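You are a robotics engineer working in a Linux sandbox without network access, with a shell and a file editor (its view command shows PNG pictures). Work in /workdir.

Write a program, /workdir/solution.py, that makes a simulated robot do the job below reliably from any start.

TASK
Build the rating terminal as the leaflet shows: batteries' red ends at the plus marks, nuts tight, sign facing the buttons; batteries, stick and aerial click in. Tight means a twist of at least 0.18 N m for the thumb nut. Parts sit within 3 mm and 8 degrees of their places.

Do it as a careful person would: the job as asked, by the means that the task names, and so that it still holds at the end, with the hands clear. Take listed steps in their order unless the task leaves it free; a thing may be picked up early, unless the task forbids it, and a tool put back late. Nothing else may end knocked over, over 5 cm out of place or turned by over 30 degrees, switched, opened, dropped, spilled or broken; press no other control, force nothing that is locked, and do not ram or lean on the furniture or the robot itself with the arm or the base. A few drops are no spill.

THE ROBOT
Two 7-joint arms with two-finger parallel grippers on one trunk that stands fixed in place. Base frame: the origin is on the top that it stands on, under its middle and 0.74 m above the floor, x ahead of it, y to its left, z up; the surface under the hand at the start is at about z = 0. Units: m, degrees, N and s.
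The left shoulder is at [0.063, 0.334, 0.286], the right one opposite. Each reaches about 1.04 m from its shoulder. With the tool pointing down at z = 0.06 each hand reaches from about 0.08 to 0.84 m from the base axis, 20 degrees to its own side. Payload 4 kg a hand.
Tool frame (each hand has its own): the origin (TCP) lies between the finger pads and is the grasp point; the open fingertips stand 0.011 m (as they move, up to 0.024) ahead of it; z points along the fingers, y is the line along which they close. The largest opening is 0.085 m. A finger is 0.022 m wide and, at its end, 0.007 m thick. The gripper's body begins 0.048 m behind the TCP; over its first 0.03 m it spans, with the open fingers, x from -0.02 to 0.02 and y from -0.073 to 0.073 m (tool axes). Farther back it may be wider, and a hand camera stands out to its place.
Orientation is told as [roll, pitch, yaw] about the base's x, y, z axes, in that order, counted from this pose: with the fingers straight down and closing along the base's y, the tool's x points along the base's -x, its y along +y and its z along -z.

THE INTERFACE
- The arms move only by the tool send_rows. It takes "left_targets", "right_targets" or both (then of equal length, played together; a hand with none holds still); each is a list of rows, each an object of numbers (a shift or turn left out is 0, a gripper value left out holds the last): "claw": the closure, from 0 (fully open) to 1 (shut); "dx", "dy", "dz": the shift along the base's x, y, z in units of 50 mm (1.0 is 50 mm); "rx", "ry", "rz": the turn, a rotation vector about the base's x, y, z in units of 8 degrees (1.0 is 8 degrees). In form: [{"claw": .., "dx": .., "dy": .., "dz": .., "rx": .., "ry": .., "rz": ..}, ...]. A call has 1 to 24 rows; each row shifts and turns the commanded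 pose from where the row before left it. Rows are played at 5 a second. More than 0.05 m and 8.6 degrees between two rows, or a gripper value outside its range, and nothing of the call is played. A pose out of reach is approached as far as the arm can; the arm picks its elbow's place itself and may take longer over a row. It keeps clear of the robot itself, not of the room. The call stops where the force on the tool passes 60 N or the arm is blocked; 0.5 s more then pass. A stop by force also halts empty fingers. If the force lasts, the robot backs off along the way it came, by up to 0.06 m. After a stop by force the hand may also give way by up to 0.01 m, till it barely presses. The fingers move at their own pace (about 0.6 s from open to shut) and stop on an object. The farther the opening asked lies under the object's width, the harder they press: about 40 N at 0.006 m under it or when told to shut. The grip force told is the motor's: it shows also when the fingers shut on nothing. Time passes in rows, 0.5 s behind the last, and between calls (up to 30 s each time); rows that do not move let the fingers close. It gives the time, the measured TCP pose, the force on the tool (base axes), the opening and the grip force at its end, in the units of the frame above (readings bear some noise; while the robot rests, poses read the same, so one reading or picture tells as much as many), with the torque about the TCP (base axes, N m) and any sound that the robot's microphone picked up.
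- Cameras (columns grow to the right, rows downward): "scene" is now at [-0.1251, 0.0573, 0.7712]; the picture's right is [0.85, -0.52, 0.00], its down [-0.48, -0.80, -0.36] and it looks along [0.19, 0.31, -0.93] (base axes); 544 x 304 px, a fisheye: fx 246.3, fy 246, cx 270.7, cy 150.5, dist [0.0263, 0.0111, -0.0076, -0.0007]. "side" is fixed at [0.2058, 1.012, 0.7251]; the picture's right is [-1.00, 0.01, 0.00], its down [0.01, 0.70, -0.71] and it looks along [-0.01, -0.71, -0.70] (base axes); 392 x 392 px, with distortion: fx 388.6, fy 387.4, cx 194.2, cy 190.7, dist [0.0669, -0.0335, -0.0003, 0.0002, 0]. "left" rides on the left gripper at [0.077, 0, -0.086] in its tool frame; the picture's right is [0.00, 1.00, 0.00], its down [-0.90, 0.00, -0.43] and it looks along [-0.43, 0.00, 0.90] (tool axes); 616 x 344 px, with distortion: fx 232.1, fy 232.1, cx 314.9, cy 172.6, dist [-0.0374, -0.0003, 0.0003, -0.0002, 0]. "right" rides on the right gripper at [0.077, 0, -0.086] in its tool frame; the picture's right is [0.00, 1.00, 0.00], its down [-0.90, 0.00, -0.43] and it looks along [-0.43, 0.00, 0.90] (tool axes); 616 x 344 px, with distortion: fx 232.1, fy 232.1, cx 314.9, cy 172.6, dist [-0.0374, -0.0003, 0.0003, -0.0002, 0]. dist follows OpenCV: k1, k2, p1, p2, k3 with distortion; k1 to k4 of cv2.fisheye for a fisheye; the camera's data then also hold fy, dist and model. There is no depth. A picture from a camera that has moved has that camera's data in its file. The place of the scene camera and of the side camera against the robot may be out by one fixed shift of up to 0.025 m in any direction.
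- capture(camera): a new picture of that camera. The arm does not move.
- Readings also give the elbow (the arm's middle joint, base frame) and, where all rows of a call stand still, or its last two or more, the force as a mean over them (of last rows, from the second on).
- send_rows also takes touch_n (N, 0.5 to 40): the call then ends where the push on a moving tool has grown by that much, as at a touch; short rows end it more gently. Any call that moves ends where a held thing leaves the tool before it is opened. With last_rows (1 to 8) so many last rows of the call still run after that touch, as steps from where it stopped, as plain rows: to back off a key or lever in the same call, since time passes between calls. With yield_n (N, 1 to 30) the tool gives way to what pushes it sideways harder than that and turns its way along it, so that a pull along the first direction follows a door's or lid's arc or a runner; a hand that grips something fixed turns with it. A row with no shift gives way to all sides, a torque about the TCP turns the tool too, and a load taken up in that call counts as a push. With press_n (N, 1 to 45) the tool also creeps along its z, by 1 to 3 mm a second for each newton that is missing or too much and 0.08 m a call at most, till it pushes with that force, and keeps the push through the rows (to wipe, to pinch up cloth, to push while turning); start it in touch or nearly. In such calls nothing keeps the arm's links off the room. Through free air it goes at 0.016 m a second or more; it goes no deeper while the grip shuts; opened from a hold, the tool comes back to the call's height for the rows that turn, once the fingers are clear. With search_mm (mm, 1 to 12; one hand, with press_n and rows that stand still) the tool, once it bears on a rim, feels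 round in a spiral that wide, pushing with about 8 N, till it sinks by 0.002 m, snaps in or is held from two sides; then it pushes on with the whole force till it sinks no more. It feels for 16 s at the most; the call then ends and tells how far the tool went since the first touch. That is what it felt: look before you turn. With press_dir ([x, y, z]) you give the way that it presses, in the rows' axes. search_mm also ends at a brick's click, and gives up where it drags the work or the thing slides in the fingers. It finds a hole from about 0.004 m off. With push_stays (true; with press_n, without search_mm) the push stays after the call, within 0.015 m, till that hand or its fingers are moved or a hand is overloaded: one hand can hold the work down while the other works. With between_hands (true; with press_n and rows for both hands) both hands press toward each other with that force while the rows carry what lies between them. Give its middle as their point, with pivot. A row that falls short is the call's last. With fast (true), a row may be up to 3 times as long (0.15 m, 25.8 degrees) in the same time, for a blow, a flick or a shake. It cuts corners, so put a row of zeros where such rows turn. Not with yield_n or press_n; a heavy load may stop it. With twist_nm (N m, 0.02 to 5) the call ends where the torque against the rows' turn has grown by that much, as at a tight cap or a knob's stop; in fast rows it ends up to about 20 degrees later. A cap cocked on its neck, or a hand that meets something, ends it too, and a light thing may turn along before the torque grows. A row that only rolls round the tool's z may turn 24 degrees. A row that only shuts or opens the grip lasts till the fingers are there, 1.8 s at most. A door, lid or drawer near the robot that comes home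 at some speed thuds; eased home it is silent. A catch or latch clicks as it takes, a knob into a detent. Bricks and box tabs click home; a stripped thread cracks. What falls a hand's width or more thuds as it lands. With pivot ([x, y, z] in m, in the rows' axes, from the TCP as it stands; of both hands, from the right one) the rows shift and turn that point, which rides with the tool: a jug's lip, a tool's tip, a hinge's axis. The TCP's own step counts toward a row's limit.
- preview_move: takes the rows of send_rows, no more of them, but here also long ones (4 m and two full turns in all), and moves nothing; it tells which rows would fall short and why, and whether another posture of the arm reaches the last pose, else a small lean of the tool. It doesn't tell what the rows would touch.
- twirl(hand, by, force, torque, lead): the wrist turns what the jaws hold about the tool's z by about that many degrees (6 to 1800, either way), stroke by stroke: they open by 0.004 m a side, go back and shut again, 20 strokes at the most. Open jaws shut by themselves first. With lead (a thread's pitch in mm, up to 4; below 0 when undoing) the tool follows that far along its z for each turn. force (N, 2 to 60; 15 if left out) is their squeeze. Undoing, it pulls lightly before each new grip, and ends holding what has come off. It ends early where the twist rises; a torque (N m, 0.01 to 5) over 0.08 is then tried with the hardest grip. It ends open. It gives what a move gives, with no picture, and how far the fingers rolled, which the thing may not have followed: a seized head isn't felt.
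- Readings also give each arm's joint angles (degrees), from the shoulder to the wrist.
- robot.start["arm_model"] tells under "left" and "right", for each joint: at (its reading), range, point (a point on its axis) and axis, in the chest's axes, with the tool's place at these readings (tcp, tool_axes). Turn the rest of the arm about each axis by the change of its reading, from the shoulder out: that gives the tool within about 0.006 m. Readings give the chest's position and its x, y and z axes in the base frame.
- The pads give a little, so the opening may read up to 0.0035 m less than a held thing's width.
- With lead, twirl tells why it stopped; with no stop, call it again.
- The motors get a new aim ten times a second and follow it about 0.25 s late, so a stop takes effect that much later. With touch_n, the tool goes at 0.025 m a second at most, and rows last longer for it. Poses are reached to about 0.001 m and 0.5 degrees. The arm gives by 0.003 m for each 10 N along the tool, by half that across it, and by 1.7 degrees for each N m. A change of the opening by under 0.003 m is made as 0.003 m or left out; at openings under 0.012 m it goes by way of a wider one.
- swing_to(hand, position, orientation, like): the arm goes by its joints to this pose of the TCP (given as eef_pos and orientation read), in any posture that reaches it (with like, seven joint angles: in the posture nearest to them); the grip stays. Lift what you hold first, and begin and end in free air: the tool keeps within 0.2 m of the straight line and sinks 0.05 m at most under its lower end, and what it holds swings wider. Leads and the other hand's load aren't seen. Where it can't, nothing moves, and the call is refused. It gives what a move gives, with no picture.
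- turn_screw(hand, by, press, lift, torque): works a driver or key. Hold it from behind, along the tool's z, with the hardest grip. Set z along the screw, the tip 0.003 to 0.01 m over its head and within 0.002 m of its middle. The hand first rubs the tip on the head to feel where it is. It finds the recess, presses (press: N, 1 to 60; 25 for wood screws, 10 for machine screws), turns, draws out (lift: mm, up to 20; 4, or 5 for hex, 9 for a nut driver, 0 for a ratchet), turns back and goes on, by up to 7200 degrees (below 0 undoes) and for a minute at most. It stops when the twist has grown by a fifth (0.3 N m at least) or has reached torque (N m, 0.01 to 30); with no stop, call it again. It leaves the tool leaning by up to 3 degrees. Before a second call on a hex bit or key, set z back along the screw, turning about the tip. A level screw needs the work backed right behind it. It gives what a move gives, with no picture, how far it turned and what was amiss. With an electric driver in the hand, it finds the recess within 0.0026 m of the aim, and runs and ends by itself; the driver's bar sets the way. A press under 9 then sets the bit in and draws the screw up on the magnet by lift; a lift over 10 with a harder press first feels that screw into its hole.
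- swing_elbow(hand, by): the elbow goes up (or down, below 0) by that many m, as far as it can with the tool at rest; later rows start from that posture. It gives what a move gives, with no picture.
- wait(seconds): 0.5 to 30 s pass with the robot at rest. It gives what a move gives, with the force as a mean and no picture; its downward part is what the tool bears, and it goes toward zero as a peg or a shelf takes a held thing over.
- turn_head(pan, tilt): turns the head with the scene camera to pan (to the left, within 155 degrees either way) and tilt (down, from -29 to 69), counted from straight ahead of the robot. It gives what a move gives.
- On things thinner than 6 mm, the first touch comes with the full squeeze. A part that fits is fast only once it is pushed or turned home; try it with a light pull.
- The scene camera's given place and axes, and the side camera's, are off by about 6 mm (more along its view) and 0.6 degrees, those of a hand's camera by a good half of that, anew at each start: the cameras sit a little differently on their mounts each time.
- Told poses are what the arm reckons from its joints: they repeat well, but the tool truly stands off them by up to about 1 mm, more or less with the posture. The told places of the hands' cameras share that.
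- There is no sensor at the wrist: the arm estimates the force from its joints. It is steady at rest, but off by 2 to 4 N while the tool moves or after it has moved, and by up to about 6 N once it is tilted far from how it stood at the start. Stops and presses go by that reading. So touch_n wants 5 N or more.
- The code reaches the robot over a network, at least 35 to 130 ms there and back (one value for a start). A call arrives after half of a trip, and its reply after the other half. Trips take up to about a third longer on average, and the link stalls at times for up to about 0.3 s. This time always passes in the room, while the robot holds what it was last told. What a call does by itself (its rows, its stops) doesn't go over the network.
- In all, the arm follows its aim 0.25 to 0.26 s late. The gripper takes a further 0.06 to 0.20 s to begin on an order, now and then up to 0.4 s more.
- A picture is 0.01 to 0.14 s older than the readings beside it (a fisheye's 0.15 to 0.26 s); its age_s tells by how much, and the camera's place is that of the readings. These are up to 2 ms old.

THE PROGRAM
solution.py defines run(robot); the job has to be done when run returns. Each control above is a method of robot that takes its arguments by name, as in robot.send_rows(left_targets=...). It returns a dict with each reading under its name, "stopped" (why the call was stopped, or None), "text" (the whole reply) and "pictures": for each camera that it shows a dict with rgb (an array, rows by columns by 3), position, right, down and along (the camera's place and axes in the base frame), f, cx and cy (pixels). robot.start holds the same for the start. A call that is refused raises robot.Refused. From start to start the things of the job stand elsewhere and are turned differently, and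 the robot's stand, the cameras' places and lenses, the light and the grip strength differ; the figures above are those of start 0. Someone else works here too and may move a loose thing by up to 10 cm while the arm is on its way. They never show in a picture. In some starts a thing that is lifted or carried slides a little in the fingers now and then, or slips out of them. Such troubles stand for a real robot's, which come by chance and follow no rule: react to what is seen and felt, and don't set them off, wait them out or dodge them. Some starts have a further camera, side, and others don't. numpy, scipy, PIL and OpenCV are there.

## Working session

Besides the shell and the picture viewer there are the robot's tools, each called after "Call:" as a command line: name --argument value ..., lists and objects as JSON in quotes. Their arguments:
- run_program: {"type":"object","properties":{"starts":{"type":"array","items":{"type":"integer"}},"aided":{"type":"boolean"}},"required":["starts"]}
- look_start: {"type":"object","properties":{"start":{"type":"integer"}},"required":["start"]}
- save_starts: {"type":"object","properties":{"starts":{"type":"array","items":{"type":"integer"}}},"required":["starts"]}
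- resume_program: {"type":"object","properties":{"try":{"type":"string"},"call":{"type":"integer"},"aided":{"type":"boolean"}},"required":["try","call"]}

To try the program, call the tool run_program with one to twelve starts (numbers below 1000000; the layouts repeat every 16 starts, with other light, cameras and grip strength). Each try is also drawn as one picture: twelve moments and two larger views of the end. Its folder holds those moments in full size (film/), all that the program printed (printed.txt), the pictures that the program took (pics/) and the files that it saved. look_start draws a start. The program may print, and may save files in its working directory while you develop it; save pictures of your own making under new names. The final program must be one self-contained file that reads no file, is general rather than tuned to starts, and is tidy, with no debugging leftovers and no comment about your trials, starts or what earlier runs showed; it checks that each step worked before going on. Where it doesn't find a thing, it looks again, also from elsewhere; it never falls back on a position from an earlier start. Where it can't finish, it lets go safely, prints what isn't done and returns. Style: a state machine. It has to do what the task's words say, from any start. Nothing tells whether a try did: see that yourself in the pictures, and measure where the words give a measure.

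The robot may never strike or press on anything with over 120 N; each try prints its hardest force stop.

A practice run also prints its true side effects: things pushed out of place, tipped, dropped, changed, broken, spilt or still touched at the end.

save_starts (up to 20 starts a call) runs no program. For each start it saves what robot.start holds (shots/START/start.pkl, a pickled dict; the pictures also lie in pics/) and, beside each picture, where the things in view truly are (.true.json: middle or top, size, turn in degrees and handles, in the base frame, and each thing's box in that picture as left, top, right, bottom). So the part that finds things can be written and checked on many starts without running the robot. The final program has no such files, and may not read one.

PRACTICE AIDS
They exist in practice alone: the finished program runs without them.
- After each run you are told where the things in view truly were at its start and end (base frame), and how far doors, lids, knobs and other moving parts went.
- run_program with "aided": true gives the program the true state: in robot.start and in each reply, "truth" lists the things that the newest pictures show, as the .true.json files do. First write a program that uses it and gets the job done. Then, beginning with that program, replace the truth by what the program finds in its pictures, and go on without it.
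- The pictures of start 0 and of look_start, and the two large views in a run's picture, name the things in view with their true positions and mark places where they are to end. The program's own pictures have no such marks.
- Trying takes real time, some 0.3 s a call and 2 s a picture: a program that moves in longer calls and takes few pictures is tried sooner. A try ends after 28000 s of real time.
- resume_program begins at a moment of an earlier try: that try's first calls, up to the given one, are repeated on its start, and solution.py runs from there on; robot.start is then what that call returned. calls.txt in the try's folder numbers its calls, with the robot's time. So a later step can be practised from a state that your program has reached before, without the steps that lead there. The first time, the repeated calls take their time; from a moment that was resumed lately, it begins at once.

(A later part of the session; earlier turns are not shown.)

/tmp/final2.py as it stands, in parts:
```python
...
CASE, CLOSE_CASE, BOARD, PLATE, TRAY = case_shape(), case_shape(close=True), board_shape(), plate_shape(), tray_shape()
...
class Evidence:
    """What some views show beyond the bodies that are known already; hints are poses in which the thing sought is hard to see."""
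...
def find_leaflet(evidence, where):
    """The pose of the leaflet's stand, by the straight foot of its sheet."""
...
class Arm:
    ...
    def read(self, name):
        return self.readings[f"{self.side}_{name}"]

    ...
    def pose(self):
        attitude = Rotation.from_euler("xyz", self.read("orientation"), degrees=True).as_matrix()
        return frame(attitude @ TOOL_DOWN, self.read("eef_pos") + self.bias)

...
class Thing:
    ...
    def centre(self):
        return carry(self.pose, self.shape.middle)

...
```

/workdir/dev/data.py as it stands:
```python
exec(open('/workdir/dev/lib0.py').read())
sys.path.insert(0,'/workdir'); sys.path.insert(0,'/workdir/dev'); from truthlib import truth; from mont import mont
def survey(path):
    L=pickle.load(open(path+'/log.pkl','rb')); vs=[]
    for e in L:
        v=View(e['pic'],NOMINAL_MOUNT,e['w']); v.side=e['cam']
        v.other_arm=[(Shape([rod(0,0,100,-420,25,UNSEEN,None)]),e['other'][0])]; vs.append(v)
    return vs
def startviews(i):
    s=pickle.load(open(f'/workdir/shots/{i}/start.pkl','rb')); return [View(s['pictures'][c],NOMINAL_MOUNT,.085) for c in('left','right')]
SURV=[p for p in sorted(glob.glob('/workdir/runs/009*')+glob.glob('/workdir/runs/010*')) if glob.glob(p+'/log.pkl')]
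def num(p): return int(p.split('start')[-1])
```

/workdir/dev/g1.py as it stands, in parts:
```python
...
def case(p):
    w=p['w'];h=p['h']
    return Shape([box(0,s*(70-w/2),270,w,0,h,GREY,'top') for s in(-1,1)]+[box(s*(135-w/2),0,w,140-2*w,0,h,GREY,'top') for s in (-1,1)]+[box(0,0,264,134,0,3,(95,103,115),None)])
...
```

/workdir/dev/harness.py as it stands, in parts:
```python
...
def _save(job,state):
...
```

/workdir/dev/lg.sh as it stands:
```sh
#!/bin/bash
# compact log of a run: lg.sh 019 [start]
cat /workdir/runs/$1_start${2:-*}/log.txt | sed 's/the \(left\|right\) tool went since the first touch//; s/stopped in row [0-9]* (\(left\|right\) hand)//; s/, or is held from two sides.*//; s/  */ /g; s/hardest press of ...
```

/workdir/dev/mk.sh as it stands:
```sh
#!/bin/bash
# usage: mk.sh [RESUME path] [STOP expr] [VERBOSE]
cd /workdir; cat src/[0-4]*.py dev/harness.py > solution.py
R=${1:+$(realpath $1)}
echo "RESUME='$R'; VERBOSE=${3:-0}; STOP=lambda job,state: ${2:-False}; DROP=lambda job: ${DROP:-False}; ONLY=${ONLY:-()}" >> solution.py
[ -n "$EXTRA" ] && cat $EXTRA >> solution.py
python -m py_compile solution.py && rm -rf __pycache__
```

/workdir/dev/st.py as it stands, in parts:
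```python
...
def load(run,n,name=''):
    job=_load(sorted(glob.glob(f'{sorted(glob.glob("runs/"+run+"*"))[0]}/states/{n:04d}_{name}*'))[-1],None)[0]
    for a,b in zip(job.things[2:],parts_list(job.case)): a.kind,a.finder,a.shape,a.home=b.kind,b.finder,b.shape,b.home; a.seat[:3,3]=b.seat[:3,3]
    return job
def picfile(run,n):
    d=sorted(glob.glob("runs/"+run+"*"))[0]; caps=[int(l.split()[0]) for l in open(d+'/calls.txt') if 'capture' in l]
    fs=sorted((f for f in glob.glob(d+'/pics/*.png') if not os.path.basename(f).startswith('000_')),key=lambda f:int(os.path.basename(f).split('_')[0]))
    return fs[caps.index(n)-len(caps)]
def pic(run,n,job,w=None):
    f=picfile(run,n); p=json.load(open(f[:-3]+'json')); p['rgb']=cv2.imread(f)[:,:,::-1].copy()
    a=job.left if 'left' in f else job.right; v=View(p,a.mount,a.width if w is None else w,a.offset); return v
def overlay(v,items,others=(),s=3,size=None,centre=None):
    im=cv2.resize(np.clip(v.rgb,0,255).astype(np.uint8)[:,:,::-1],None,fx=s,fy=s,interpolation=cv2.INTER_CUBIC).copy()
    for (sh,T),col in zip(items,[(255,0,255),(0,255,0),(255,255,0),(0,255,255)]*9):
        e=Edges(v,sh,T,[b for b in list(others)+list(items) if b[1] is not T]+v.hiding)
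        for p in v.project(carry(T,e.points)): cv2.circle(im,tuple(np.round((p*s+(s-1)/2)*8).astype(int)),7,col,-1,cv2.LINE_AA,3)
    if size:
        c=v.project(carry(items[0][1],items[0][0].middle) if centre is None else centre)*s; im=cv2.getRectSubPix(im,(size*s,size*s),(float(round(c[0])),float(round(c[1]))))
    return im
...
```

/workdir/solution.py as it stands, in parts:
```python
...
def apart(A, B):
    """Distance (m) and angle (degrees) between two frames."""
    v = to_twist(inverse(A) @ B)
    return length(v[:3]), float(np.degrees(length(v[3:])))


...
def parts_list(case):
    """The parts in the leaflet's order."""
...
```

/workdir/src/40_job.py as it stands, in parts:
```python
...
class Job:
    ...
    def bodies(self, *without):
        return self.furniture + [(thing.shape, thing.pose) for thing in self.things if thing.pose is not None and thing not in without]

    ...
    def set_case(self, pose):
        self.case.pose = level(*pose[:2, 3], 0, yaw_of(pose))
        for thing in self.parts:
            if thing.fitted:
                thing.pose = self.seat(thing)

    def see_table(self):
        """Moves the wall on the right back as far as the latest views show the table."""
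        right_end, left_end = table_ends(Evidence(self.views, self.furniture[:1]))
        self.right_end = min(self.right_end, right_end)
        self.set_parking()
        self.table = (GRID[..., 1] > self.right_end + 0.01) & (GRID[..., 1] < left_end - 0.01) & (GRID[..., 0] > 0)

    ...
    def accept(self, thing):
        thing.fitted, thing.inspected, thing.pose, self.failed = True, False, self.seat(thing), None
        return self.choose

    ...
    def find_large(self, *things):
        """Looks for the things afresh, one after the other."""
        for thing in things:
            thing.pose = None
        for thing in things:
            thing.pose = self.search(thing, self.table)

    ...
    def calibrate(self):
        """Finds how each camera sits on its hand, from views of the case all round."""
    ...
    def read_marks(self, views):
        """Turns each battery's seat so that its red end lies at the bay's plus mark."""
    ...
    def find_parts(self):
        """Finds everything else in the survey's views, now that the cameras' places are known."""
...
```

View /tmp/t.png

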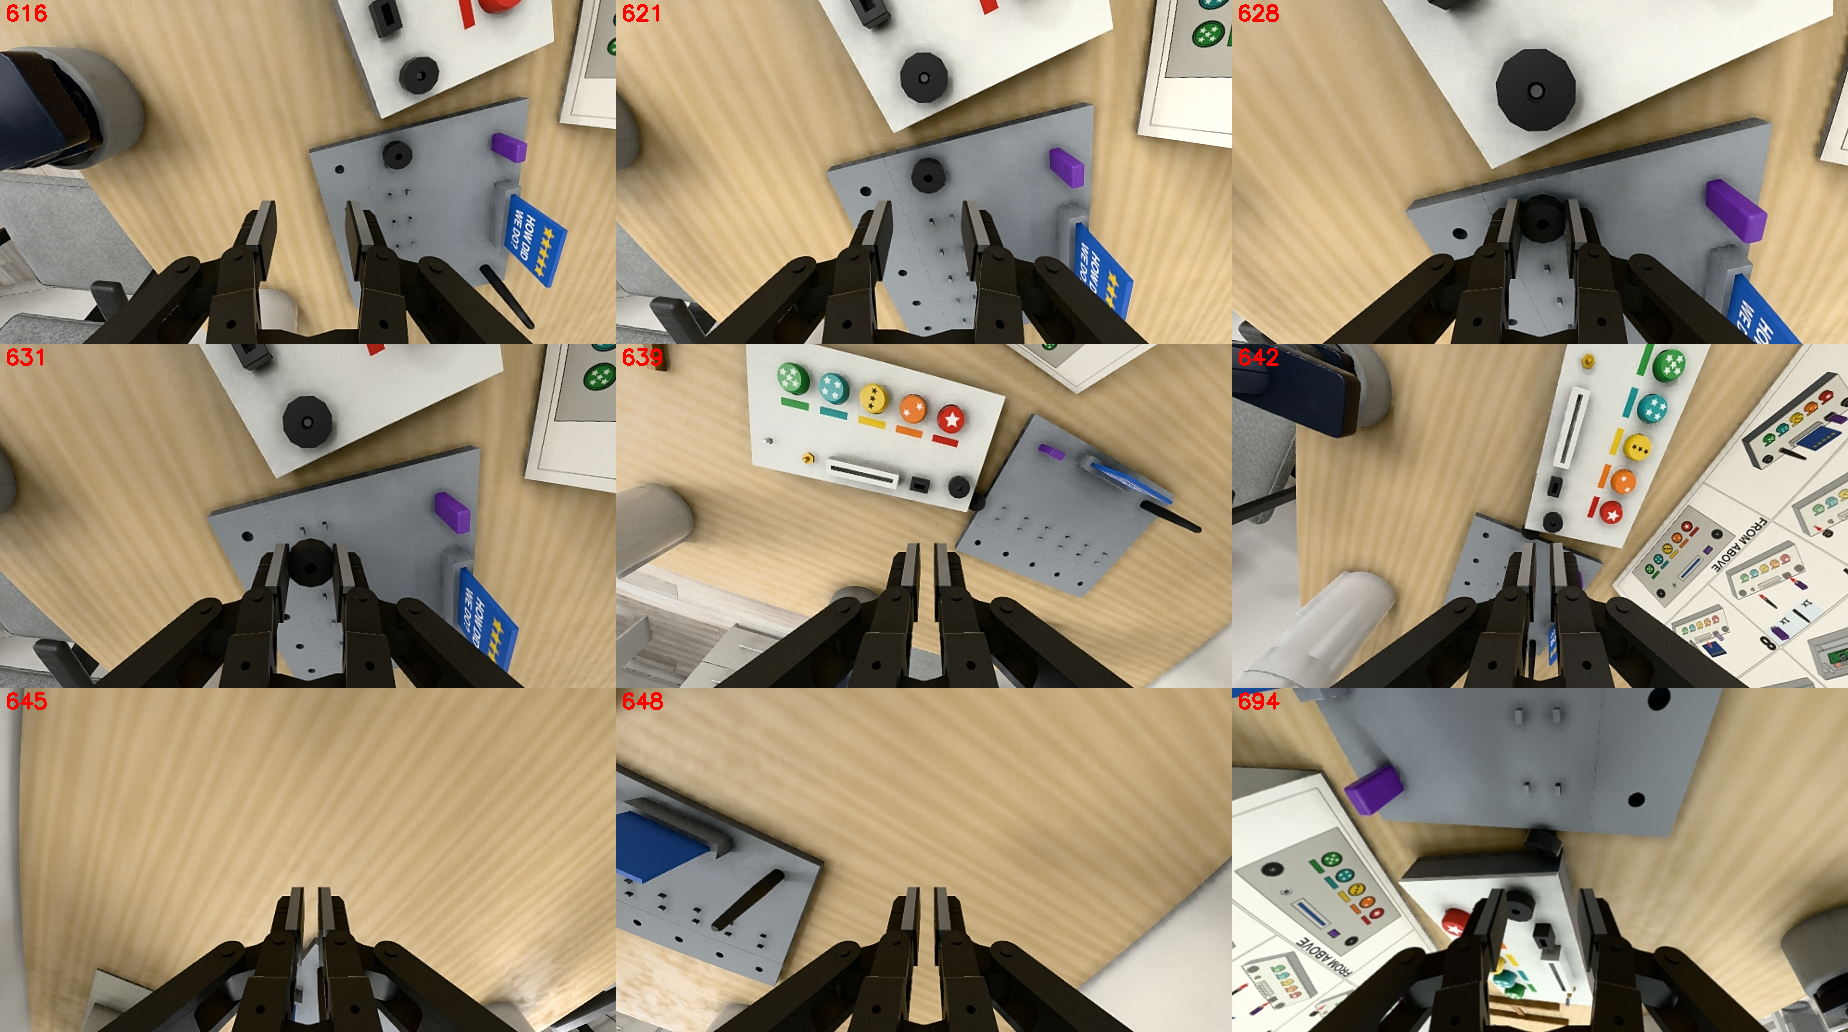

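```bash
cd /workdir; grep capture runs/057_start150/calls.txt | head -20; ls runs/057_start150/pics | grep png | sort -n | head -24; cat dev/harness.py
```

```text
10 19.5 s capture
15 24.1 s capture
18 26.1 s capture
21 28.3 s capture
30 36.8 s capture
33 39.5 s capture
36 41.4 s capture
43 49.7 s capture
47 63.5 s capture
51 67.6 s capture
58 76.5 s capture
62 80.9 s capture
72 109.3 s capture
76 113.6 s capture
82 120.5 s capture
88 127.5 s capture
94 166.5 s capture
97 168.0 s capture
104 174.8 s capture
107 177.0 s capture
000_left.png
000_right.png
000_scene.png
000_side.png
013_right.png
018_right.png
022_right.png
025_right.png
036_left.png
039_left.png
042_left.png
051_left.png
057_left.png
061_left.png
070_left.png
074_left.png
086_right.png
091_right.png
098_right.png
105_right.png
112_right.png
116_right.png
123_right.png
127_right.png

# ======================= dev harness (not part of the final program)
import pickle, sys, types, io, os, glob, time
_G=globals(); _m=types.ModuleType('sol'); _m.__dict__.update(_G); sys.modules['sol']=_m
for _v in list(_G.values()):
    if isinstance(_v,type) and _v.__module__==__name__: _v.__module__='sol'
np.set_printoptions(precision=2,suppress=True,linewidth=200)
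_LOG=open('log.txt','w')
_ELB=open('elbow.txt','w')
def log(*a): print(*a,file=_LOG,flush=True)
def _consts():
    c={}
    for k,v in _G.items():
        if isinstance(v,(Shape,Flat,Small,Kind)) or k in ("stick_plug","sign_print"): c[k]=v
    return c
class _Spy:
    def __init__(s,r): s._r=r; s.start=r.start; s.Refused=r.Refused; s.n=0; s.t=r.start['time']; s.last=None; s.j={}; s.bad=0; s.truth=r.start.get('truth')
    def __getattr__(s,name):
        def f(**k):
            s.n+=1
            try: r=getattr(s._r,name)(**k)
            except s.Refused as e: log('   REFUSED',name,e); raise
            s.t=r.get('time',s.t)
            s.j={a:r.get(a+'_joint angles',s.j.get(a)) for a in('left','right')}
            if name not in('capture','preview_move'): print(s.n,name,*[(a[0],r[a+'_elbow'],s.j[a]) for a in ('left','right')],file=_ELB,flush=True)
            if r.get('truth'): s.truth=r['truth']
            if name=='capture': s.last=s.n; return r
            extra=[l for l in r['text'].split('\n') if l and not l.startswith(('stops so far','left joints','right joints','left_','right_','chest','head','time','truth','every row'))]
            extra=[l.split(';')[0].replace('the force on the tool changed by as much as was asked','TOUCH') if 'as was asked' in l else l for l in extra]
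            opt={a:b for a,b in k.items() if not a.endswith('targets') and a!='press_dir'}
            h=k.get('hand') or ('left' if 'left_targets' in k else 'right')
            rows=k.get(h+'_targets',[]); claw=rows and 'claw' in rows[-1]
            if name=='preview_move':
                s.bad+=bool(extra)
                if extra and s.bad%10==1: log(f'   #{s.n} preview({s.bad})',str(extra)[str(extra).find('('):][:90],s.j.get(h))
            elif name=='swing_to' and not extra: log(f'   #{s.n} swing {h[0]}',np.round(k['like']),np.round(np.array(s.j[h])-k['like']),np.round((np.array(r[h+'_eef_pos'])-k['position'])*1e3,1))
            elif name=='twirl': log(f'   #{s.n} twirl',round(k['by']),'z',r[h+'_eef_pos'][2],*extra,s.j[h])
            elif _STATE=='tighten' and not extra: print(round(r[h+'_torque'][2],2),end=' ',file=_LOG)
            elif extra or (opt and _STATE!='pick') or (claw and rows[-1]['claw']>.99) or VERBOSE:
                log(f'   #{s.n} {s.t} {h[0]} {name if name!="send_rows" else len(rows)}',opt,'z',round(r[h+'_eef_pos'][2]*1e3,1),'F',r[h+'_wrist_force'],*([np.array(r[h+'_eef_pos'][:2])*1e3,'M',r[h+'_torque']] if VERBOSE else []),'w',r[h+'_grip_width'],r[h+'_grasp_force'],*extra,*([r[h+'_joint angles']] if VERBOSE else []))
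            return r
        return f
def _save(job,state):
    if state.__name__ not in SAVE: return
    ids={id(v):k for k,v in _consts().items()}; ids[id(job.robot)]='ROBOT'
    class P(pickle.Pickler):
        def persistent_id(s,o): return ids.get(id(o))
    os.makedirs('states',exist_ok=True)
    tones={id(v):v.__dict__.pop('tones',None) for v in job.views}
    for v in job.views: v.rgb=v.rgb.astype(np.uint8)
    P(open(f'states/{job.robot.n:04d}_{state.__name__}.pkl','wb')).dump((job,state.__name__,job.robot.n))
    for v in job.views:
        v.rgb=v.rgb.astype(np.float32)
        if tones[id(v)] is not None: v.tones=tones[id(v)]
def _load(path,robot):
    c=dict(_consts(),ROBOT=robot)
    class U(pickle.Unpickler):
        def persistent_load(s,k): return c[k]
        def find_class(s,m,n): n={'Printed':'Marked'}.get(n,n); return Exception if n=='Refused' else _G[n] if n in _G and m=='sol' else super().find_class(m,n)
    job,name,n=U(open(path,'rb')).load()
    for v in job.views: v.rgb=v.rgb.astype(np.float32); v.__dict__.setdefault('in_the_way',v.__dict__.get('other_arm'))
    job.left.other,job.right.other=job.right,job.left; job.set_parking(); [a.__dict__.setdefault("barred",[]) for a in job.arms]; [t.__dict__.setdefault('searches',0) for t in job.things]
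    return job,name,n
SAVE=('drag_case','draw_out','survey','calibrate','find_parts','choose','pick','align','insert','tighten','release','finish','inspect','recover','push_home')
_fit=fit; _refit=refit; _SPY=None; _STATE=''
def refit(views,shape,T,others,leeway,about=None):
    T2,q=_refit(views,shape,T,others,leeway,about)
    A=about if about is not None else frame(None,carry(T,shape.middle)); d=to_twist(inverse(A)@T2@inverse(T)@A)
    if _SPY and not sys._getframe(1).f_code.co_name=="confirm": log(f'     fit#{_SPY.last} {"held" if about is not None else "seat" if leeway is SETTLED else "guide"} q={q:.2f} d',np.round(d[:3]*1e3,1),np.round(np.degrees(d[3:]),1))
    return T2,q
_travel=Arm.travel
def _tr(s,goal,bodies,load=np.zeros((0,4)),onward=()):
    try: _travel(s,goal,bodies,load,onward)
    except NoWay as e:
        if _SPY and 'no way' in str(e):
            ws=list(itertools.islice(s.ways(s.aim,goal,np.concatenate([hand_balls(round(s.width,3)),load]),bodies),13))
            if getattr(s,'_nw',None)!=_SPY.n: log('     noway',s.side,len(ws),'ways',s.aim[:3,3],round(heading(s.aim)[0]),'->',goal[:3,3],round(heading(goal)[0]),np.array(s.postures([s.aim,goal])).T.ravel(),np.round(s.read('joint angles')))
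            s._nw=_SPY.n; os.makedirs('states',exist_ok=True); pickle.dump((s.side,s.aim,goal,[T for _,T in bodies],load,list(onward),dict(s.readings,pictures=0)),open(f'states/{_SPY.n:04d}_noway.pk','wb'))
        raise
Arm.travel=_tr
def _truth(job,t):
    if t is None or t.pose is None: return ''
    c=carry(t.pose,t.shape.middle); s=f'{c*1e3} tip{angle(t.pose[:3,2],EZ):.0f}'
    tr=job.robot.truth
    if tr:
        x=min(tr,key=lambda x:length(c-x['centre'])); s+=f' | {x["name"]} {np.round((x["centre"]-c)*1e3,1)} t{x["tilt"]}'
    return s
def run(robot):
    global _SPY,_STATE
    _SPY=spy=_Spy(robot)
    if RESUME and robot.start['time']>0:
        job,name,spy.n=_load(RESUME,spy); state=getattr(job,name); job.left.readings.update({k:v for k,v in robot.start.items() if k!='pictures'})
        fresh=parts_list(job.case)
        for k,v in Job(spy).__dict__.items(): job.__dict__.setdefault(k,v)
        for t in job.things: t.__dict__.setdefault('last_seen',None)
        if job.arm is None: job.arm=job.right
        for a,b in zip(job.things[2:],fresh):
            a.kind,a.finder,a.shape,a.home=b.kind,b.finder,b.shape,b.home; a.seat[:3,3]=b.seat[:3,3]
    else:
        job=Job(spy); state=job.rise
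    _JOB[:]=[job]
    while state is not None:
        _STATE=state.__name__; _save(job,state); t0=time.process_time()
        if STOP(job,state): break
        if _STATE not in('choose','bring','align'): log(f'[{spy.n} t={spy.t}] {_STATE}',job.part.name if job.part and _STATE in('approach','seek') else '',_truth(job,job.part) if _STATE in('pick',) else '',f'short {job.short()*1e3:.1f}' if _STATE in('insert','release','tighten') and job.held is not None else '')
        if _STATE=='pick': m=job.move; log('     move',m.arm.side,'seat' if np.allclose(m.goal,job.seat(job.part)) else f'STAGE {m.goal[:3,3]*1e3}',f'cost {m.cost:.1f} tilt {angle(m.pick.tool[:3,2],-EZ):.0f},{angle(m.place.tool[:3,2],-EZ):.0f} open {m.pick.opening*1e3:.0f},{m.place.opening*1e3:.0f}',np.array(m.arm.postures([m.place.tool])).ravel())
        c0=job.case.pose
        f0=job.failed; state=job.step(state)
        if job.failed is not f0 and job.failed: log('  !! SETBACK',job.failed)
        if _STATE=='drag_case': log('     drag',job.arm.side,(job.case.pose-c0)[:2,3]*1e3,round(wrap(yaw_of(job.case.pose)-yaw_of(c0)),1),'room',round(job.spare_room(c0),3),round(job.spare_room(job.case.pose),3))
        if _STATE=='find_parts':
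            for t in job.things: log('    ',t.name,_truth(job,t))
        if _STATE=='calibrate':
            for a in job.arms: d=to_twist(inverse(NOMINAL_MOUNT)@a.mount); log('    ',a.side,d[:3]*1e3,np.degrees(d[3:]),a.offset*1e3)
        if time.process_time()-t0>4: log(f'     cpu {time.process_time()-t0:.0f}')
    print('fitted',sum(t.fitted for t in job.parts),'time',spy.t)
ONLY=(); _JOB=[]; _bring=Job.bring; _release=Job.release; _tighten=Job.tighten; _p2c=Arm.press_to_click; _choose=Job.choose
def _left(job): return job.part is not None and getattr(job.part,'dropped',0)<DROP(job)
def bring(job):
    t=job.part; arm=job.arm
    if _left(job) and getattr(t,'armed',True):
        t.dropped=getattr(t,'dropped',0)+1; t.armed=False; t.t0=job.robot.n; job.misfits=0
        rng=np.random.default_rng(int(abs(job.case.pose[0,3])*1e7)+job.parts.index(t)*10+t.dropped)
        t.__dict__.setdefault('origin',t.centre); u=np.clip(rng.uniform(-.25,1.25),0,1); c=t.origin*(1-u)+carry(job.seat(t),t.shape.middle)*u
        now=carry(arm.pose@job.held,t.shape.middle); goal=moved(arm.aim,(c-now)*(1,1,0)+rng.normal(size=3)*(.006,.006,0)+(0,0,rng.uniform(-.02,.0)))
        with contextlib.suppress(Setback): job.go(moved(goal,(0,0,max(0,.062-carry(goal@job.held,t.shape.corners)[:,2].min())*(u>.5))))
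        log('  ** DROP',t.name,arm.pose[:3,3]*1e3)
        arm.grip(arm.width+.012); job.robot.wait(seconds=.5); arm.grip(0); raise Setback('forced drop')
    return _bring(job)
def _again(job):
    t=job.part; log(f'  ** CYCLE ok {t.name} tries {t.tries} calls {job.robot.n-getattr(t,"t0",0)}')
    if not _left(job) or job.arm.clicked: return None
    job.arm.line(moved(job.arm.aim,.05*EZ),.01); t.tries=0; t.armed=True; return job.bring
def release(job): return (getattr(job.part,'dropped',0) and _again(job)) or _release(job)
def tighten(job): return (getattr(job.part,'dropped',0) and _again(job)) or _tighten(job)
def _p(arm):
    if not (_JOB and _STATE=='insert' and _left(_JOB[0])): _p2c(arm)
def choose(job):
    if ONLY: job.parts=[t for t in job.parts if t.name in ONLY]
    t=next((t for t in job.parts if not t.fitted),None)
    if t is not None and getattr(t,'dropped',0) and t.tries>PATIENCE-2 and job.held is None:
        log('  ** CYCLE FAILED',t.name); t.fitted=t.inspected=True
    return _choose(job)
Job.bring,Job.release,Job.tighten,Job.choose,Arm.press_to_click=bring,release,tighten,choose,_p
_lg=Job.let_go
def _tt(job,tag):
    x=min(job.robot.truth or [{'centre':0}],key=lambda x:length(carry(job.goal,job.part.shape.middle)-x['centre']))
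    if 'name' in x: log('     ~',tag,x['name'],np.round((x['centre']-carry(job.goal,job.part.shape.middle))*1e3,1),'t',x['tilt'],'goal',job.goal[:3,3]*1e3,round(angle(job.goal[:3,2],EZ)),'w',job.arm.width)
def let_go(job,opening):
    if _STATE!='set_down' or job.robot.truth is None: return _lg(job,opening)
    job.look(); _tt(job,'loose'); job.part.pose,job.held=job.arm.pose@job.held,None
    job.arm.grip(opening); job.arm.line(backed(job.arm.aim,HOVER),0.02); job.look(); _tt(job,'up')
Job.let_go=let_go
```

```bash
cd /workdir; cat src/15_models.py; sed -n 288,296p src/40_job.py
```

```text
# --------------------------------------------------------------------------- the things (sizes in mm)

WOOD, WHITE, STEEL, BLACK = (200, 170, 120), (225, 228, 228), (205, 205, 205), (36, 37, 40)
HOLE, SLATE, GREY, BRASS = (6, 6, 8), (105, 113, 124), (132, 139, 149), (185, 145, 35)
UNSEEN = (20, 20, 20)  # marks solids that only hide things: their edges are never matched
PAINTS = {"red": (200, 38, 30), "orange": (230, 120, 20), "yellow": (230, 200, 35), "teal": (22, 150, 160),
          "green": (35, 155, 55), "purple": (105, 38, 165), "blue": (25, 78, 180), "black": BLACK}
BUTTON_COLOURS = ("red", "orange", "yellow", "teal", "green")
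SIDES = (-1, 1)
BAYS, BAY_Y, MARK_X, MARK_Y = (-67, 0, 67), 36, 20, 16
FLOOR, RAILS, RIM, PLATE_SEAT = 7.2, 11.6, 28.6, 30
STUD_X, STUD_Y, BUTTON_Y, BUTTON_PITCH, BLOCK_Y, SOCKET_X = 113, 36, -34, 42, 46, 67
PLATE_TOP, BOARD_TOP, TRAY_TOP = 3.8, 3, 12


def case_shape(close=False):
    """The case. From close by only the inner edges of its end walls are matched: shadow and sheen blur the outer ones."""
    wall, shaded = (130, 140, 155), (70, 78, 92)
    solids = [box(0, 0, 264, 134, 0, FLOOR, SLATE, None)]
    solids += [box(0, BUTTON_Y + side * 15, 236, 6, FLOOR, RAILS, (128, 138, 150), "top") for side in SIDES]
    for side in SIDES:
        solids += [patch(side * 131.21, 0, 0.02, 132.4, RIM, wall)] * close
        solids += [box(0, side * 68.1, 270, 3.8, 0, RIM, wall, "all"),
                   box(side * 133.1, 0, 3.8, 132.4, 0, RIM, wall, None if close else "all"),
                   rod(side * STUD_X, STUD_Y, 7, FLOOR, RIM - 0.1, shaded), rod(side * STUD_X, STUD_Y, 7, RIM - 0.1, RIM, wall, "top"),
                   rod(side * STUD_X, STUD_Y, 2.8, RIM, 44, STEEL), rod(side * 110, BUTTON_Y, 2.3, FLOOR, 21, shaded, None)]
    for x in BAYS:
        solids.append(box(x, BAY_Y, 36, 8, FLOOR, 10.5, BLACK))
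        for side in SIDES:
            solids += [patch(x + side * MARK_X, MARK_Y, 9.2, 2.6, FLOOR, (235, 170, 160)),
                       box(x + side * 27.3, BAY_Y, 2.3, 10, FLOOR, 20.5, shaded, None),
                       patch(x + side * 27.3, BAY_Y, 2.3, 10, 20.5, STEEL)]
            solids += [box(x + side * 18, BAY_Y + across * 9, 5.7, 2.7, FLOOR, 18, BLACK) for across in SIDES]
    return Shape(solids)


def board_shape():
    solids = [box(0, 0, 236, 42, 0, BOARD_TOP, (35, 130, 60), "all", [(side * 110, 0, 2.95) for side in SIDES])]
    solids += [rod(k * BUTTON_PITCH, 0, 8.9, BOARD_TOP, 12, (55, 55, 60), "all", 4.1) for k in range(-2, 3)]
    for side in SIDES:
        solids += [box((k - 1.5) * BUTTON_PITCH, side * 11.1, 9, 6, BOARD_TOP, 4, (50, 52, 55), "top") for k in range(4)]
        solids.append(patch(0, side * 17, 200, 3, BOARD_TOP, (175, 165, 70)))
    return Shape(solids)


def plate_shape():
    holes = [(k * BUTTON_PITCH, BUTTON_Y, 14.7) for k in range(-2, 3)] + [(side * STUD_X, STUD_Y, 3.3) for side in SIDES]
    solids = [box(0, 0, 270, 140, 0, PLATE_TOP, WHITE, "all", holes),
              box(0, BLOCK_Y, 82, 18, PLATE_TOP, 19.8, WHITE), patch(0, BLOCK_Y, 70.6, 4.6, 19.8, BLACK),
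              box(-SOCKET_X, BLOCK_Y, 21.6, 13.6, PLATE_TOP, 16.2, (50, 50, 50), "all"), patch(-SOCKET_X, BLOCK_Y, 12.7, 5.3, 16.2, HOLE),
              rod(SOCKET_X, BLOCK_Y, 6.1, PLATE_TOP, 7.8, BRASS, "all"), rod(SOCKET_X, BLOCK_Y, 2.55, 7.8, 14.8, BRASS)]
    solids += [patch((k - 2) * BUTTON_PITCH, -10, 29.7, 7.6, PLATE_TOP, PAINTS[name]) for k, name in enumerate(BUTTON_COLOURS)]
    return Shape(solids)


def tray_shape():
    solids = [box(0, 0, 250, 210, 0, TRAY_TOP, GREY, "all"), box(0, 85, 84, 20, TRAY_TOP, 28, GREY)]
    solids += [rod(50 * k, -80, 4.3, TRAY_TOP, TRAY_TOP + 0.05, HOLE, "top") for k in range(-2, 3)]
    solids += [box(38 * k + 19, y, 5, 3, TRAY_TOP, 16, GREY, None) for k in range(-3, 3) for y in (-34, -15)]
    return Shape(solids)


def button_shape(paint):
    return Shape([rod(0, 0, 3.7, 0, 7, paint, None), rod(0, 0, 17.15, 7, 10, paint, "all"),
                  rod(0, 0, 14, 10, 24, paint, "flanks"), cone(0, 0, 14, 12.1, 24, 30, paint)])


CASE, CLOSE_CASE, BOARD, PLATE, TRAY = case_shape(), case_shape(close=True), board_shape(), plate_shape(), tray_shape()
BATTERY = Shape([rod(0, 0, 7, -24.5, 9, BLACK, "all"), rod(0, 0, 7, 9, 24.5, PAINTS["red"], "all")])
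NUT = Shape([rod(0, 0, 12.8, -2.2, 7, BLACK, "all", 3.2), rod(0, 0, 7, -7, -2.2, BLACK, "all", 3.2)])
STICK = Shape([box(0, 0, 12, 4.5, 0, 9, (165, 165, 170)), box(0, 0, 17.4, 8.6, 9, 41.7, PAINTS["purple"], "all")])
HELD_STICK = Shape([STICK.solids[0], box(0, 0, 16.6, 7.8, 9.4, 41.3, PAINTS["purple"], "all")])  # its round edges show from close by
AERIAL = Shape([rod(0, 0, 6.3, 0, 28, BLACK, "all"), cone(0, 0, 6.3, 3.9, 28, 79, BLACK)])
SIGN = Shape([box(0, 0, 70, 4, 0, 75, PAINTS["blue"], "all")])
LEAFLET = Shape([box(0, 97 + 6 * k, 424, 194 - 12 * k, 22.5 * k, 22.5 * k + 22.5, UNSEEN, None) for k in range(12)])
SHEET, SHEET_SLOPE = Shape([box(0, 148.5, 420, 297, -1, 0, WHITE, "top")]), 61.5  # the leaflet's front
WALL = Shape([box(0, -500, 3000, 1000, -500, 1500, UNSEEN, None)])
PLATE_REST = Shape([box(0, 100, 136, 276, -100, 100, UNSEEN, None)])  # in the frame of the board that lies on it
FOOTPRINT = np.concatenate([points for points, _ in box(0, 0, 270, 140, 0, 7, UNSEEN, "top").outline(10 * MM)])
TRUNK = Shape([rod(0, 0, 51, 0, 50, UNSEEN, None), rod(0, 0, 44, 50, 88, UNSEEN, None), box(-21, 0, 158, 56, 86, 109, UNSEEN, None),
               box(-25, 0, 85, 34, 109, 400, UNSEEN, None), box(-90, 0, 140, 150, 400, 850, UNSEEN, None)]
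              + [rod(60, side * 330, 48, 0, 340, UNSEEN, None) for side in SIDES])

NOMINAL_MOUNT = frame(Rotation.from_euler("ZXZ", (-90, 25.5, 180), degrees=True).as_matrix(), (0.077, 0, -0.0857))
FULL_OPENING = 0.085
TURNING_HAND = np.array([(*(out * compass(degrees) + z * EZ), 0.023) for out, z in ((0.08, 0.165), (0.068, 0.228))
                         for degrees in range(0, 360, 15)])  # the balls that the camera sweeps through above a nut


def fingertip(width):
    """How far the fingertips stand ahead of the TCP at this opening."""
    return np.sqrt(0.0575 ** 2 - (width / 2 - 0.0057) ** 2) - 0.033


def finger_shape(width, matched=False):
    """The fingers as their own camera sees them: to match with a picture, or to hide what is behind."""
    y, tip = width / 2 / MM, fingertip(width) / MM
    solids = []
    for side in SIDES:
        if matched:
            solids += [box(0, side * (y + 4.15), 22, 5.1, tip - 37.5, tip - 3.5, (250, 250, 250), "all"),
                       box(0, side * (y + 0.8), 21.8, 1.6, tip - 37.5, tip - 3.5, BLACK, "all"),
                       box(0, side * (y + 0.8), 15, 1.6, tip - 3.5, tip - 0.4, BLACK, None),
                       box(0, side * (y + 10), 15, 6.5, tip - 39.5, tip - 7.5, BLACK, "all")]
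        else:
            solids += [box(0, side * (y + 3.6), 22.6, 7.2, tip - 38, tip - 2.5, UNSEEN, None),
                       box(0, side * (y + 7), 16, 14, tip - 40, tip + 0.3, UNSEEN, None)]
        solids += [box(0, side * (y + 18), 28, 32, tip - 62, tip - 42, UNSEEN, None),
                   box(0, side * (37 + y / 2), 40, 64 + y / 4, -95, tip - 56, UNSEEN, None)]
    return Shape(solids + [box(0, 0, 72, 80, -150, -68, UNSEEN, None)])


@functools.lru_cache(maxsize=None)
def hand_balls(width):
    """The gripper, its camera and the wrist as balls (x, y, z, radius) in the tool's frame."""
    y, tip = width / 2 / MM, fingertip(width) / MM
    half = [(x, y + dy, tip, 0) for x in (-11, -5.5, 0, 5.5, 11) for dy in (0, 3.7, 7.4)]
    half += [(x, y + 3.7, tip - z, 3.7) for x in (-7.5, -2.5, 2.5, 7.5) for z in range(4, 39, 5)]
    half += [(x, y + 7.3 + max(0, z - 14) * 0.3, tip - z, 6) for x in (-3, 3) for z in range(13, 45, 6)]
    half += [(x, y + dy, tip - 50, 9) for x in (-7, 7) for dy in (9, 23)]
    half += [(x, (y + 23) * (1 - t) + (55 + y / 5) * t, (tip - 50) * (1 - t) - 85 * t, 10) for x in (-9, 9) for t in (0.33, 0.67, 1)]
    half += [(x, y / 2 + 12, tip / 2 - 52, 12) for x in (-8, 8)] + [(62, 25, -160, 24), (0, 10, -102, 38)]
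    rest = [(80, 0, -97, 22), (55, 0, -118, 16), (-48, 0, -110, 22), (0, 0, -140, 42)] + [(0, 0, -z, 48) for z in (185, 230, 275, 320)]
    half = np.array(half, float)
    return np.concatenate([half, half * (1, -1, 1, 1), np.array(rest, float)]) * MM
        bodies, whim = self.bodies(thing), thing.whim
        kind, arms, source = thing.kind, self.arms, None
        if self.held is None:
            source = Grasps(kind, thing.pose, arms, bodies, whim, self.on_seat(thing))
        else:
            hold = self.move.hold._replace(tool=inverse(self.held), cost=0)
            kind, arms = dataclasses.replace(kind, holds=[hold], in_hand=True), [self.arm]
        move = best_move(source, Grasps(kind, self.seat(thing), arms, bodies, whim, True)) if self.misfits < 3 else None
        limit = np.inf if move is None else move.cost - DETOUR
```

```bash
cd /workdir; cat > dev/re150.py <<'E'
exec(open('/workdir/dev/st.py').read())
refit=_refit
RUN='057_start150'
job=load('054_start134',int(os.path.basename(sorted(glob.glob('runs/054_start134/states/*survey*'))[0])[:4]),'survey')
def P(n,w):
    v=pic(RUN,n,job,w); v.side='left' if 'left' in picfile(RUN,n) else 'right'; v.in_the_way=[]; return v
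job.views=[P(n,.085) for n in (10,15,18,21,30,33,36,43)]
job.right_end=-.39; job.see_table(); job.find_large(job.tray,job.case,job.board,job.plate)
job.leaflet=find_leaflet(Evidence(job.views,job.bodies()),job.table)
print(job.case.pose)
for arm,ns in ((job.left,(47,51,58,62)),(job.right,(72,76,82,88))):
    views=[P(n,w) for n,w in zip(ns,(.085,.03,.06,.015))]
    arm.mount,pose,q=calibrate(views,CASE,job.case.pose,job.furniture); print(views[0].side,q)
    if arm is job.left: job.set_case(pose)
    arm.offset=arm.offset+job.case.pose[:3,3]-pose[:3,3]
    for view in job.views+views:
        if view.side==arm.side: view.mount,view.offset=arm.mount,arm.offset
job.read_marks(views); job.find_parts()
for t in job.parts[:11]: job.accept(t); t.inspected=True
job.part=job.parts[11]; nut=job.part
print([(t.name,None if t.pose is None else t.centre.round(3)) for t in job.things])
nut.pose=None; nut.last_seen=np.array([.27,-.09,.1]); nut.tries=1; job.arm=job.right
job.robot=types.SimpleNamespace(n=636); os.chdir('/tmp/st'); _save(job,job.choose)
E
python dev/re150.py; ls /tmp/st/states | tail -3; grep -n "aim" dev/harness.py | cut -c1-80 | head
```

```text
[[-0.18 -0.98 -0.    0.3 ]
 [ 0.98 -0.18 -0.    0.07]
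 [ 0.   -0.    1.   -0.  ]
 [ 0.    0.    0.    1.  ]]
left 0.8697285112956251
right 0.8830977467988826
[('tray', array([ 0.29, -0.22,  0.01])), ('case', array([0.3 , 0.07, 0.02])), ('battery', array([ 0.28, -0.01,  0.02])), ('battery', array([0.27, 0.06, 0.02])), ('battery', array([0.25, 0.13, 0.02])), ('switch board', array([0.34, 0.07, 0.02])), ('red button', array([ 0.35, -0.01,  0.03])), ('orange button', array([0.34, 0.03, 0.03])), ('yellow button', array([0.34, 0.07, 0.03])), ('teal button', array([0.33, 0.12, 0.03])), ('green button', array([0.32, 0.16, 0.03])), ('face plate', array([0.3 , 0.07, 0.04])), ('thumb nut', array([ 0.29, -0.05,  0.04])), ('thumb nut', array([ 0.27, -0.12,  0.02])), ('memory stick', array([ 0.37, -0.13,  0.02])), ('aerial', array([ 0.37, -0.31,  0.05])), ('sign', array([ 0.38, -0.22,  0.05]))]
0000_choose.pkl
0636_choose.pkl
76:            ws=list(itertools.islice(s.ways(s.aim,goal,np.concatenate([hand_b
77:            if getattr(s,'_nw',None)!=_SPY.n: log('     noway',s.side,len(ws)
78:            s._nw=_SPY.n; os.makedirs('states',exist_ok=True); pickle.dump((s
125:        now=carry(arm.pose@job.held,t.shape.middle); goal=moved(arm.aim,(c-n
133:    job.arm.line(moved(job.arm.aim,.05*EZ),.01); t.tries=0; t.armed=True; re
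152:    job.arm.grip(opening); job.arm.line(backed(job.arm.aim,HOVER),0.02); job
```

```bash
cd /workdir; python - <<'E'
s=open('dev/harness.py').read()
s=s.replace("        fresh=parts_list(job.case)\n","        fresh=parts_list(job.case)\n        for a in job.arms:\n            if apart(a.aim,a.pose)[0]>.01: a.aim=a.pose\n")
open('dev/harness.py','w').write(s)
E
mkdir -p keep; cp /tmp/st/states/0636_choose.pkl keep/s150.pkl; bash dev/mk.sh keep/s150.pkl "job.parts[11].fitted or job.parts[11].tries>7"; tail -1 solution.py
```

```text
RESUME='/workdir/keep/s150.pkl'; VERBOSE=0; STOP=lambda job,state: job.parts[11].fitted or job.parts[11].tries>7; DROP=lambda job: False; ONLY=()
```

Call:
resume_program --try "057_start150" --call 636 --aided true

```text
start 150: the program crashed; ended at 1000 s after 0 calls; force stops 0; side effects: none; picture: runs/058_start150/film.png
truly, at the start (base frame, m): terminal case middle [0.302, 0.067, 0.022], turned 101.0 degrees; switch board middle [0.449, 0.421, 0.02], turned -79.0 degrees; face plate middle [0.267, 0.409, 0.024], turned 180.0 degrees; one-star button middle [0.215, -0.275, 0.02], turned -90.0 degrees; two-star button middle [0.137, 0.014, 0.015], turned -168.0 degrees; three-star button middle [0.046, -0.171, 0.015], turned 70.0 degrees; four-star button middle [0.176, -0.173, 0.015], turned -146.0 degrees; five-star button middle [0.107, -0.162, 0.015], turned -179.0 degrees; counter sign middle [0.38, -0.225, 0.05], turned -90.0 degrees; battery middle [0.3, -0.217, 0.019], turned 179.0 degrees; battery middle [0.316, -0.394, 0.007], turned 1.0 degrees; battery middle [0.444, -0.234, 0.007], turned -124.0 degrees; thumb nut middle [0.271, -0.12, 0.019], turned -106.0 degrees; thumb nut middle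 [0.315, -0.279, 0.019], turned 136.0 degrees; memory stick middle [0.37, -0.135, 0.025], turned -90.0 degrees; aerial middle [0.37, -0.315, 0.052], turned -90.0 degrees
truly, at the end (base frame, m): terminal case middle [0.302, 0.067, 0.022], turned 101.0 degrees; switch board middle [0.336, 0.073, 0.018], turned -79.0 degrees; face plate middle [0.303, 0.067, 0.04], turned 101.0 degrees; one-star button middle [0.351, -0.009, 0.032], turned -67.0 degrees; two-star button middle [0.343, 0.032, 0.032], turned -177.0 degrees; three-star button middle [0.336, 0.074, 0.032], turned 49.0 degrees; four-star button middle [0.329, 0.115, 0.032], turned 2.0 degrees; five-star button middle [0.321, 0.156, 0.032], turned -157.0 degrees; counter sign middle [0.38, -0.225, 0.05], turned -90.0 degrees; battery middle [0.279, -0.005, 0.019], turned 100.0 degrees; battery middle [0.267, 0.06, 0.019], turned 101.0 degrees; battery middle [0.255, 0.126, 0.019], turned 101.0 degrees; thumb nut middle [0.271, -0.09, 0.013], turned -145.0 degrees; thumb nut middle [0.288, -0.051, 0.041], turned 151.0 degrees; memory stick middle [0.37, -0.135, 0.025], turned -90.0 degrees; aerial middle [0.37, -0.315, 0.052], turned -90.0 degrees
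Traceback (most recent call last):
  File "solution.py", line 2655, in run
    f0=job.failed; state=job.step(state)
                         ~~~~~~~~^^^^^^^
  File "solution.py", line 2534, in step
    return state()
  File "solution.py", line 2241, in seek
    self.look_over(thing.last_seen * (1, 1, 0), 0.22)
    ~~~~~~~~~~~~~~^^^^^^^^^^^^^^^^^^^^^^^^^^^^^^^^^^^
  File "solution.py", line 2040, in look_over
    self.views = [view for bearing in (-45, 45) for view in self.view_from(point, far, bearing + twist)]
                                                            ~~~~~~~~~~~~~~^^^^^^^^^^^^^^^^^^^^^^^^^^^^^
  File "solution.py", line 2022, in view_from
    return [self.look()] if self.go_to_any(poses) else []
                            ~~~~~~~~~~~~~~^^^^^^^
  File "solution.py", line 2012, in go_to_any
    self.go(pose)
    ~~~~~~~^^^^^^
  File "solution.py", line 1999, in go
    arm.travel(goal, bodies, load, onward)
    ~~~~~~~~~~^^^^^^^^^^^^^^^^^^^^^^^^^^^^
  File "solution.py", line 2618, in _tr
    try: _travel(s,goal,bodies,load,onward)
         ~~~~~~~^^^^^^^^^^^^^^^^^^^^^^^^^^^
  File "solution.py", line 1517, in travel
    if self.set_elbow(way + list(onward), bodies) and self.can_follow(way + list(onward)):
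                                                      ~~~~~~~~~~~~~~~^^^^^^^^^^^^^^^^^^^^
  File "solution.py", line 1475, in can_follow
    return "every row is in reach" in self.robot.preview_move(**{f"{self.side}_targets": rows})["text"]
                                      ^^^^^^^^^^^^^^^^^^^^^^^
AttributeError: 'NoneType' object has no attribute 'preview_move'
```

```bash
cd /workdir; sed -i 's/job.robot=types.SimpleNamespace(n=636);/job.robot=job.left.robot=job.right.robot=types.SimpleNamespace(n=636);/' dev/re150.py; python dev/re150.py >/dev/null; cp /tmp/st/states/0636_choose.pkl keep/s150.pkl; bash dev/mk.sh keep/s150.pkl "job.parts[11].fitted or job.parts[11].tries>7"; tail -1 solution.py
```

```text
RESUME='/workdir/keep/s150.pkl'; VERBOSE=0; STOP=lambda job,state: job.parts[11].fitted or job.parts[11].tries>7; DROP=lambda job: False; ONLY=()
```

Call:
resume_program --try "057_start150" --call 636 --aided true

```text
start 150: the program ran to its end; ended at 1604 s after 300 calls; force stops 0; side effects: none; picture: runs/059_start150/film.png
truly, at the start (base frame, m): terminal case middle [0.302, 0.067, 0.022], turned 101.0 degrees; switch board middle [0.449, 0.421, 0.02], turned -79.0 degrees; face plate middle [0.267, 0.409, 0.024], turned 180.0 degrees; one-star button middle [0.215, -0.275, 0.02], turned -90.0 degrees; two-star button middle [0.137, 0.014, 0.015], turned -168.0 degrees; three-star button middle [0.046, -0.171, 0.015], turned 70.0 degrees; four-star button middle [0.176, -0.173, 0.015], turned -146.0 degrees; five-star button middle [0.107, -0.162, 0.015], turned -179.0 degrees; counter sign middle [0.38, -0.225, 0.05], turned -90.0 degrees; battery middle [0.3, -0.217, 0.019], turned 179.0 degrees; battery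 middle [0.316, -0.394, 0.007], turned 1.0 degrees; battery middle [0.444, -0.234, 0.007], turned -124.0 degrees; thumb nut middle [0.271, -0.12, 0.019], turned -106.0 degrees; thumb nut middle [0.315, -0.279, 0.019], turned 136.0 degrees; memory stick middle [0.37, -0.135, 0.025], turned -90.0 degrees; aerial middle [0.37, -0.315, 0.052], turned -90.0 degrees
truly, at the end (base frame, m): terminal case middle [0.303, 0.067, 0.022], turned 101.0 degrees; face plate middle [0.303, 0.067, 0.04], turned 101.0 degrees; one-star button middle [0.351, -0.009, 0.032], turned -67.0 degrees; two-star button middle [0.344, 0.032, 0.032], turned -177.0 degrees; three-star button middle [0.336, 0.074, 0.032], turned 49.0 degrees; four-star button middle [0.329, 0.115, 0.032], turned 2.0 degrees; five-star button middle [0.321, 0.156, 0.032], turned -157.0 degrees; counter sign middle [0.38, -0.225, 0.05], turned -90.0 degrees; thumb nut middle [0.27, -0.09, 0.011], turned -145.0 degrees; thumb nut middle [0.288, -0.051, 0.041], turned 151.0 degrees; memory stick middle [0.37, -0.135, 0.025], turned -90.0 degrees; aerial middle [0.37, -0.315, 0.052], turned -90.0 degrees; parts holder middle [0.295, -0.225, 0.015], turned -90.0 degrees; leaflet middle [0.548, 0.069, 0.133], turned -93.0 degrees
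fitted 11 time 1603.8
```

```bash
cd /workdir; W=170 bash dev/lg.sh 059 | grep -v "swing" | head -120
```

```text
[636 t=999.9] seek thumb nut 
 !! SETBACK the thumb nut was not found
[650 t=1017.7] recover 
[651 t=1019.4] seek thumb nut 
 cpu 6
[691 t=1058.8] approach thumb nut 
 cpu 42
[738 t=1139.6] pick [272.06 -90.35 7.04] tip0 | thumb nut [-1.1 0.3 6. ] t36 
 move left STAGE [168. -20. 7.] cost 14.2 tilt 15,15 open 38,38 [ 0.45 46.07 -10.1 5. ]
 #746 1174.5 l 1  z 32.4 F [-3.0, 1.9, 2.5] w 0.0276 44.6
 !! SETBACK the fingers did not take the thumb nut squarely
[747 t=1175.5] recover 
[748 t=1176.9] find_case 
 fit#757 guide q=0.98 d [0.4 0.3 0.2] [0. 0. 0.4]
[757 t=1185.9] approach thumb nut 
 cpu 56
[795 t=1271.4] pick [270.46 -87.67 9.52] tip21 | thumb nut [ 0.5 -2.3 1.5] t40 
 move left STAGE [300. 268. 7.] cost 25.3 tilt 15,15 open 38,38 [ 0.33 31.03 -0.21 0.19]
 #800 1287.7 l 7 touch_n: 9 z 62.4 F [-1.3, 2.3, 3.6] w 0.0367 0.0 : TOUCH
 !! SETBACK the fingers met something on the way to the thumb nut
[800 t=1287.7] recover 
[801 t=1289.1] approach thumb nut 
 cpu 39
[829 t=1336.5] pick [271.53 -89.28 7.01] tip0 | thumb nut [-0.5 -0.7 4. ] t40 
 move left STAGE [168. -20. 7.] cost 10.8 tilt 15,15 open 38,38 [ 0.42 39.13 33.24 17.81]
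 #835 1368.4 l 1  z 32.7 F [-3.9, 1.2, 3.5] w 0.0276 44.9
 !! SETBACK the fingers did not take the thumb nut squarely
[836 t=1369.9] recover 
[837 t=1371.2] approach thumb nut 
 cpu 29
[847 t=1379.5] pick [271.02 -88.5 7.04] tip0 | thumb nut [-0. -1.5 4. ] t43 
 move left STAGE [408. 184. 7.] cost 3.5 tilt 15,15 open 38,38 [ 0.36 22.32 60.87 42.08]
 #853 1411.3 l 1  z 32.8 F [-1.6, 2.5, 4.5] w 0.0276 44.3
 !! SETBACK the fingers did not take the thumb nut squarely
[854 t=1412.3] recover 
[855 t=1413.7] find_case 
 fit#861 guide q=0.98 d [-0.1 -0.1 0.1] [ 0. 0. -0.]
[861 t=1418.9] approach thumb nut 
 cpu 63
[907 t=1524.5] pick [271.04 -89.02 7.17] tip0 | thumb nut [-0. -1. 3.8] t43 
 move left STAGE [300. 268. 7.] cost 7.6 tilt 15,15 open 38,38 [ 0.28 21.81 22.96 36.27]
 #915 1552.6 l 1  z 32.3 F [-1.3, 1.0, 1.8] w 0.0276 44.6
 !! SETBACK the fingers did not take the thumb nut squarely
[916 t=1554.1] recover 
[917 t=1555.5] approach thumb nut 
 cpu 39
[929 t=1566.8] pick [270.31 -88.37 7.01] tip0 | thumb nut [-0.3 -1.6 4. ] t43 
 move left STAGE [168. -20. 7.] cost 7.9 tilt 15,15 open 38,38 [ 0.36 24.54 53.94 38.55]
 #935 1602.8 l 1  z 29.8 F [0.0, 1.6, 3.6] w 0.0276 44.5
 !! SETBACK the fingers did not take the thumb nut squarely
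```

```bash
cd /workdir; grep capture runs/059_start150/calls.txt | awk '$1>690 && $1<800' | tr '\n' ' '; cat > /tmp/v2.py <<'E'
exec(open('/workdir/dev/st.py').read())
ims=[]
for n in (738,795,847,929):
    job=load('059',n,'pick'); nut=job.part
    for v in job.views[:3]:
        ims.append(overlay(v,[(nut.shape,nut.pose)],job.bodies(nut),s=4,size=110))
    while len(ims)%3: ims.append(ims[0]*0)
cv2.imwrite('/tmp/t.png',np.hstack([np.vstack(ims[i:i+3]) for i in range(0,len(ims),3)]))
E
python /tmp/v2.py
```

```text
691 1058.9 s capture 701 1080.5 s capture 704 1082.2 s capture 707 1083.6 s capture 713 1101.8 s capture 719 1107.2 s capture 722 1108.6 s capture 732 1135.8 s capture 735 1138.2 s capture 738 1139.7 s capture 754 1182.8 s capture 757 1186.0 s capture 761 1194.3 s capture 764 1196.0 s capture 767 1197.3 s capture 775 1230.4 s capture 778 1232.3 s capture 781 1233.6 s capture 787 1263.9 s capture 792 1269.4 s capture 795 1271.5 s capture 
```

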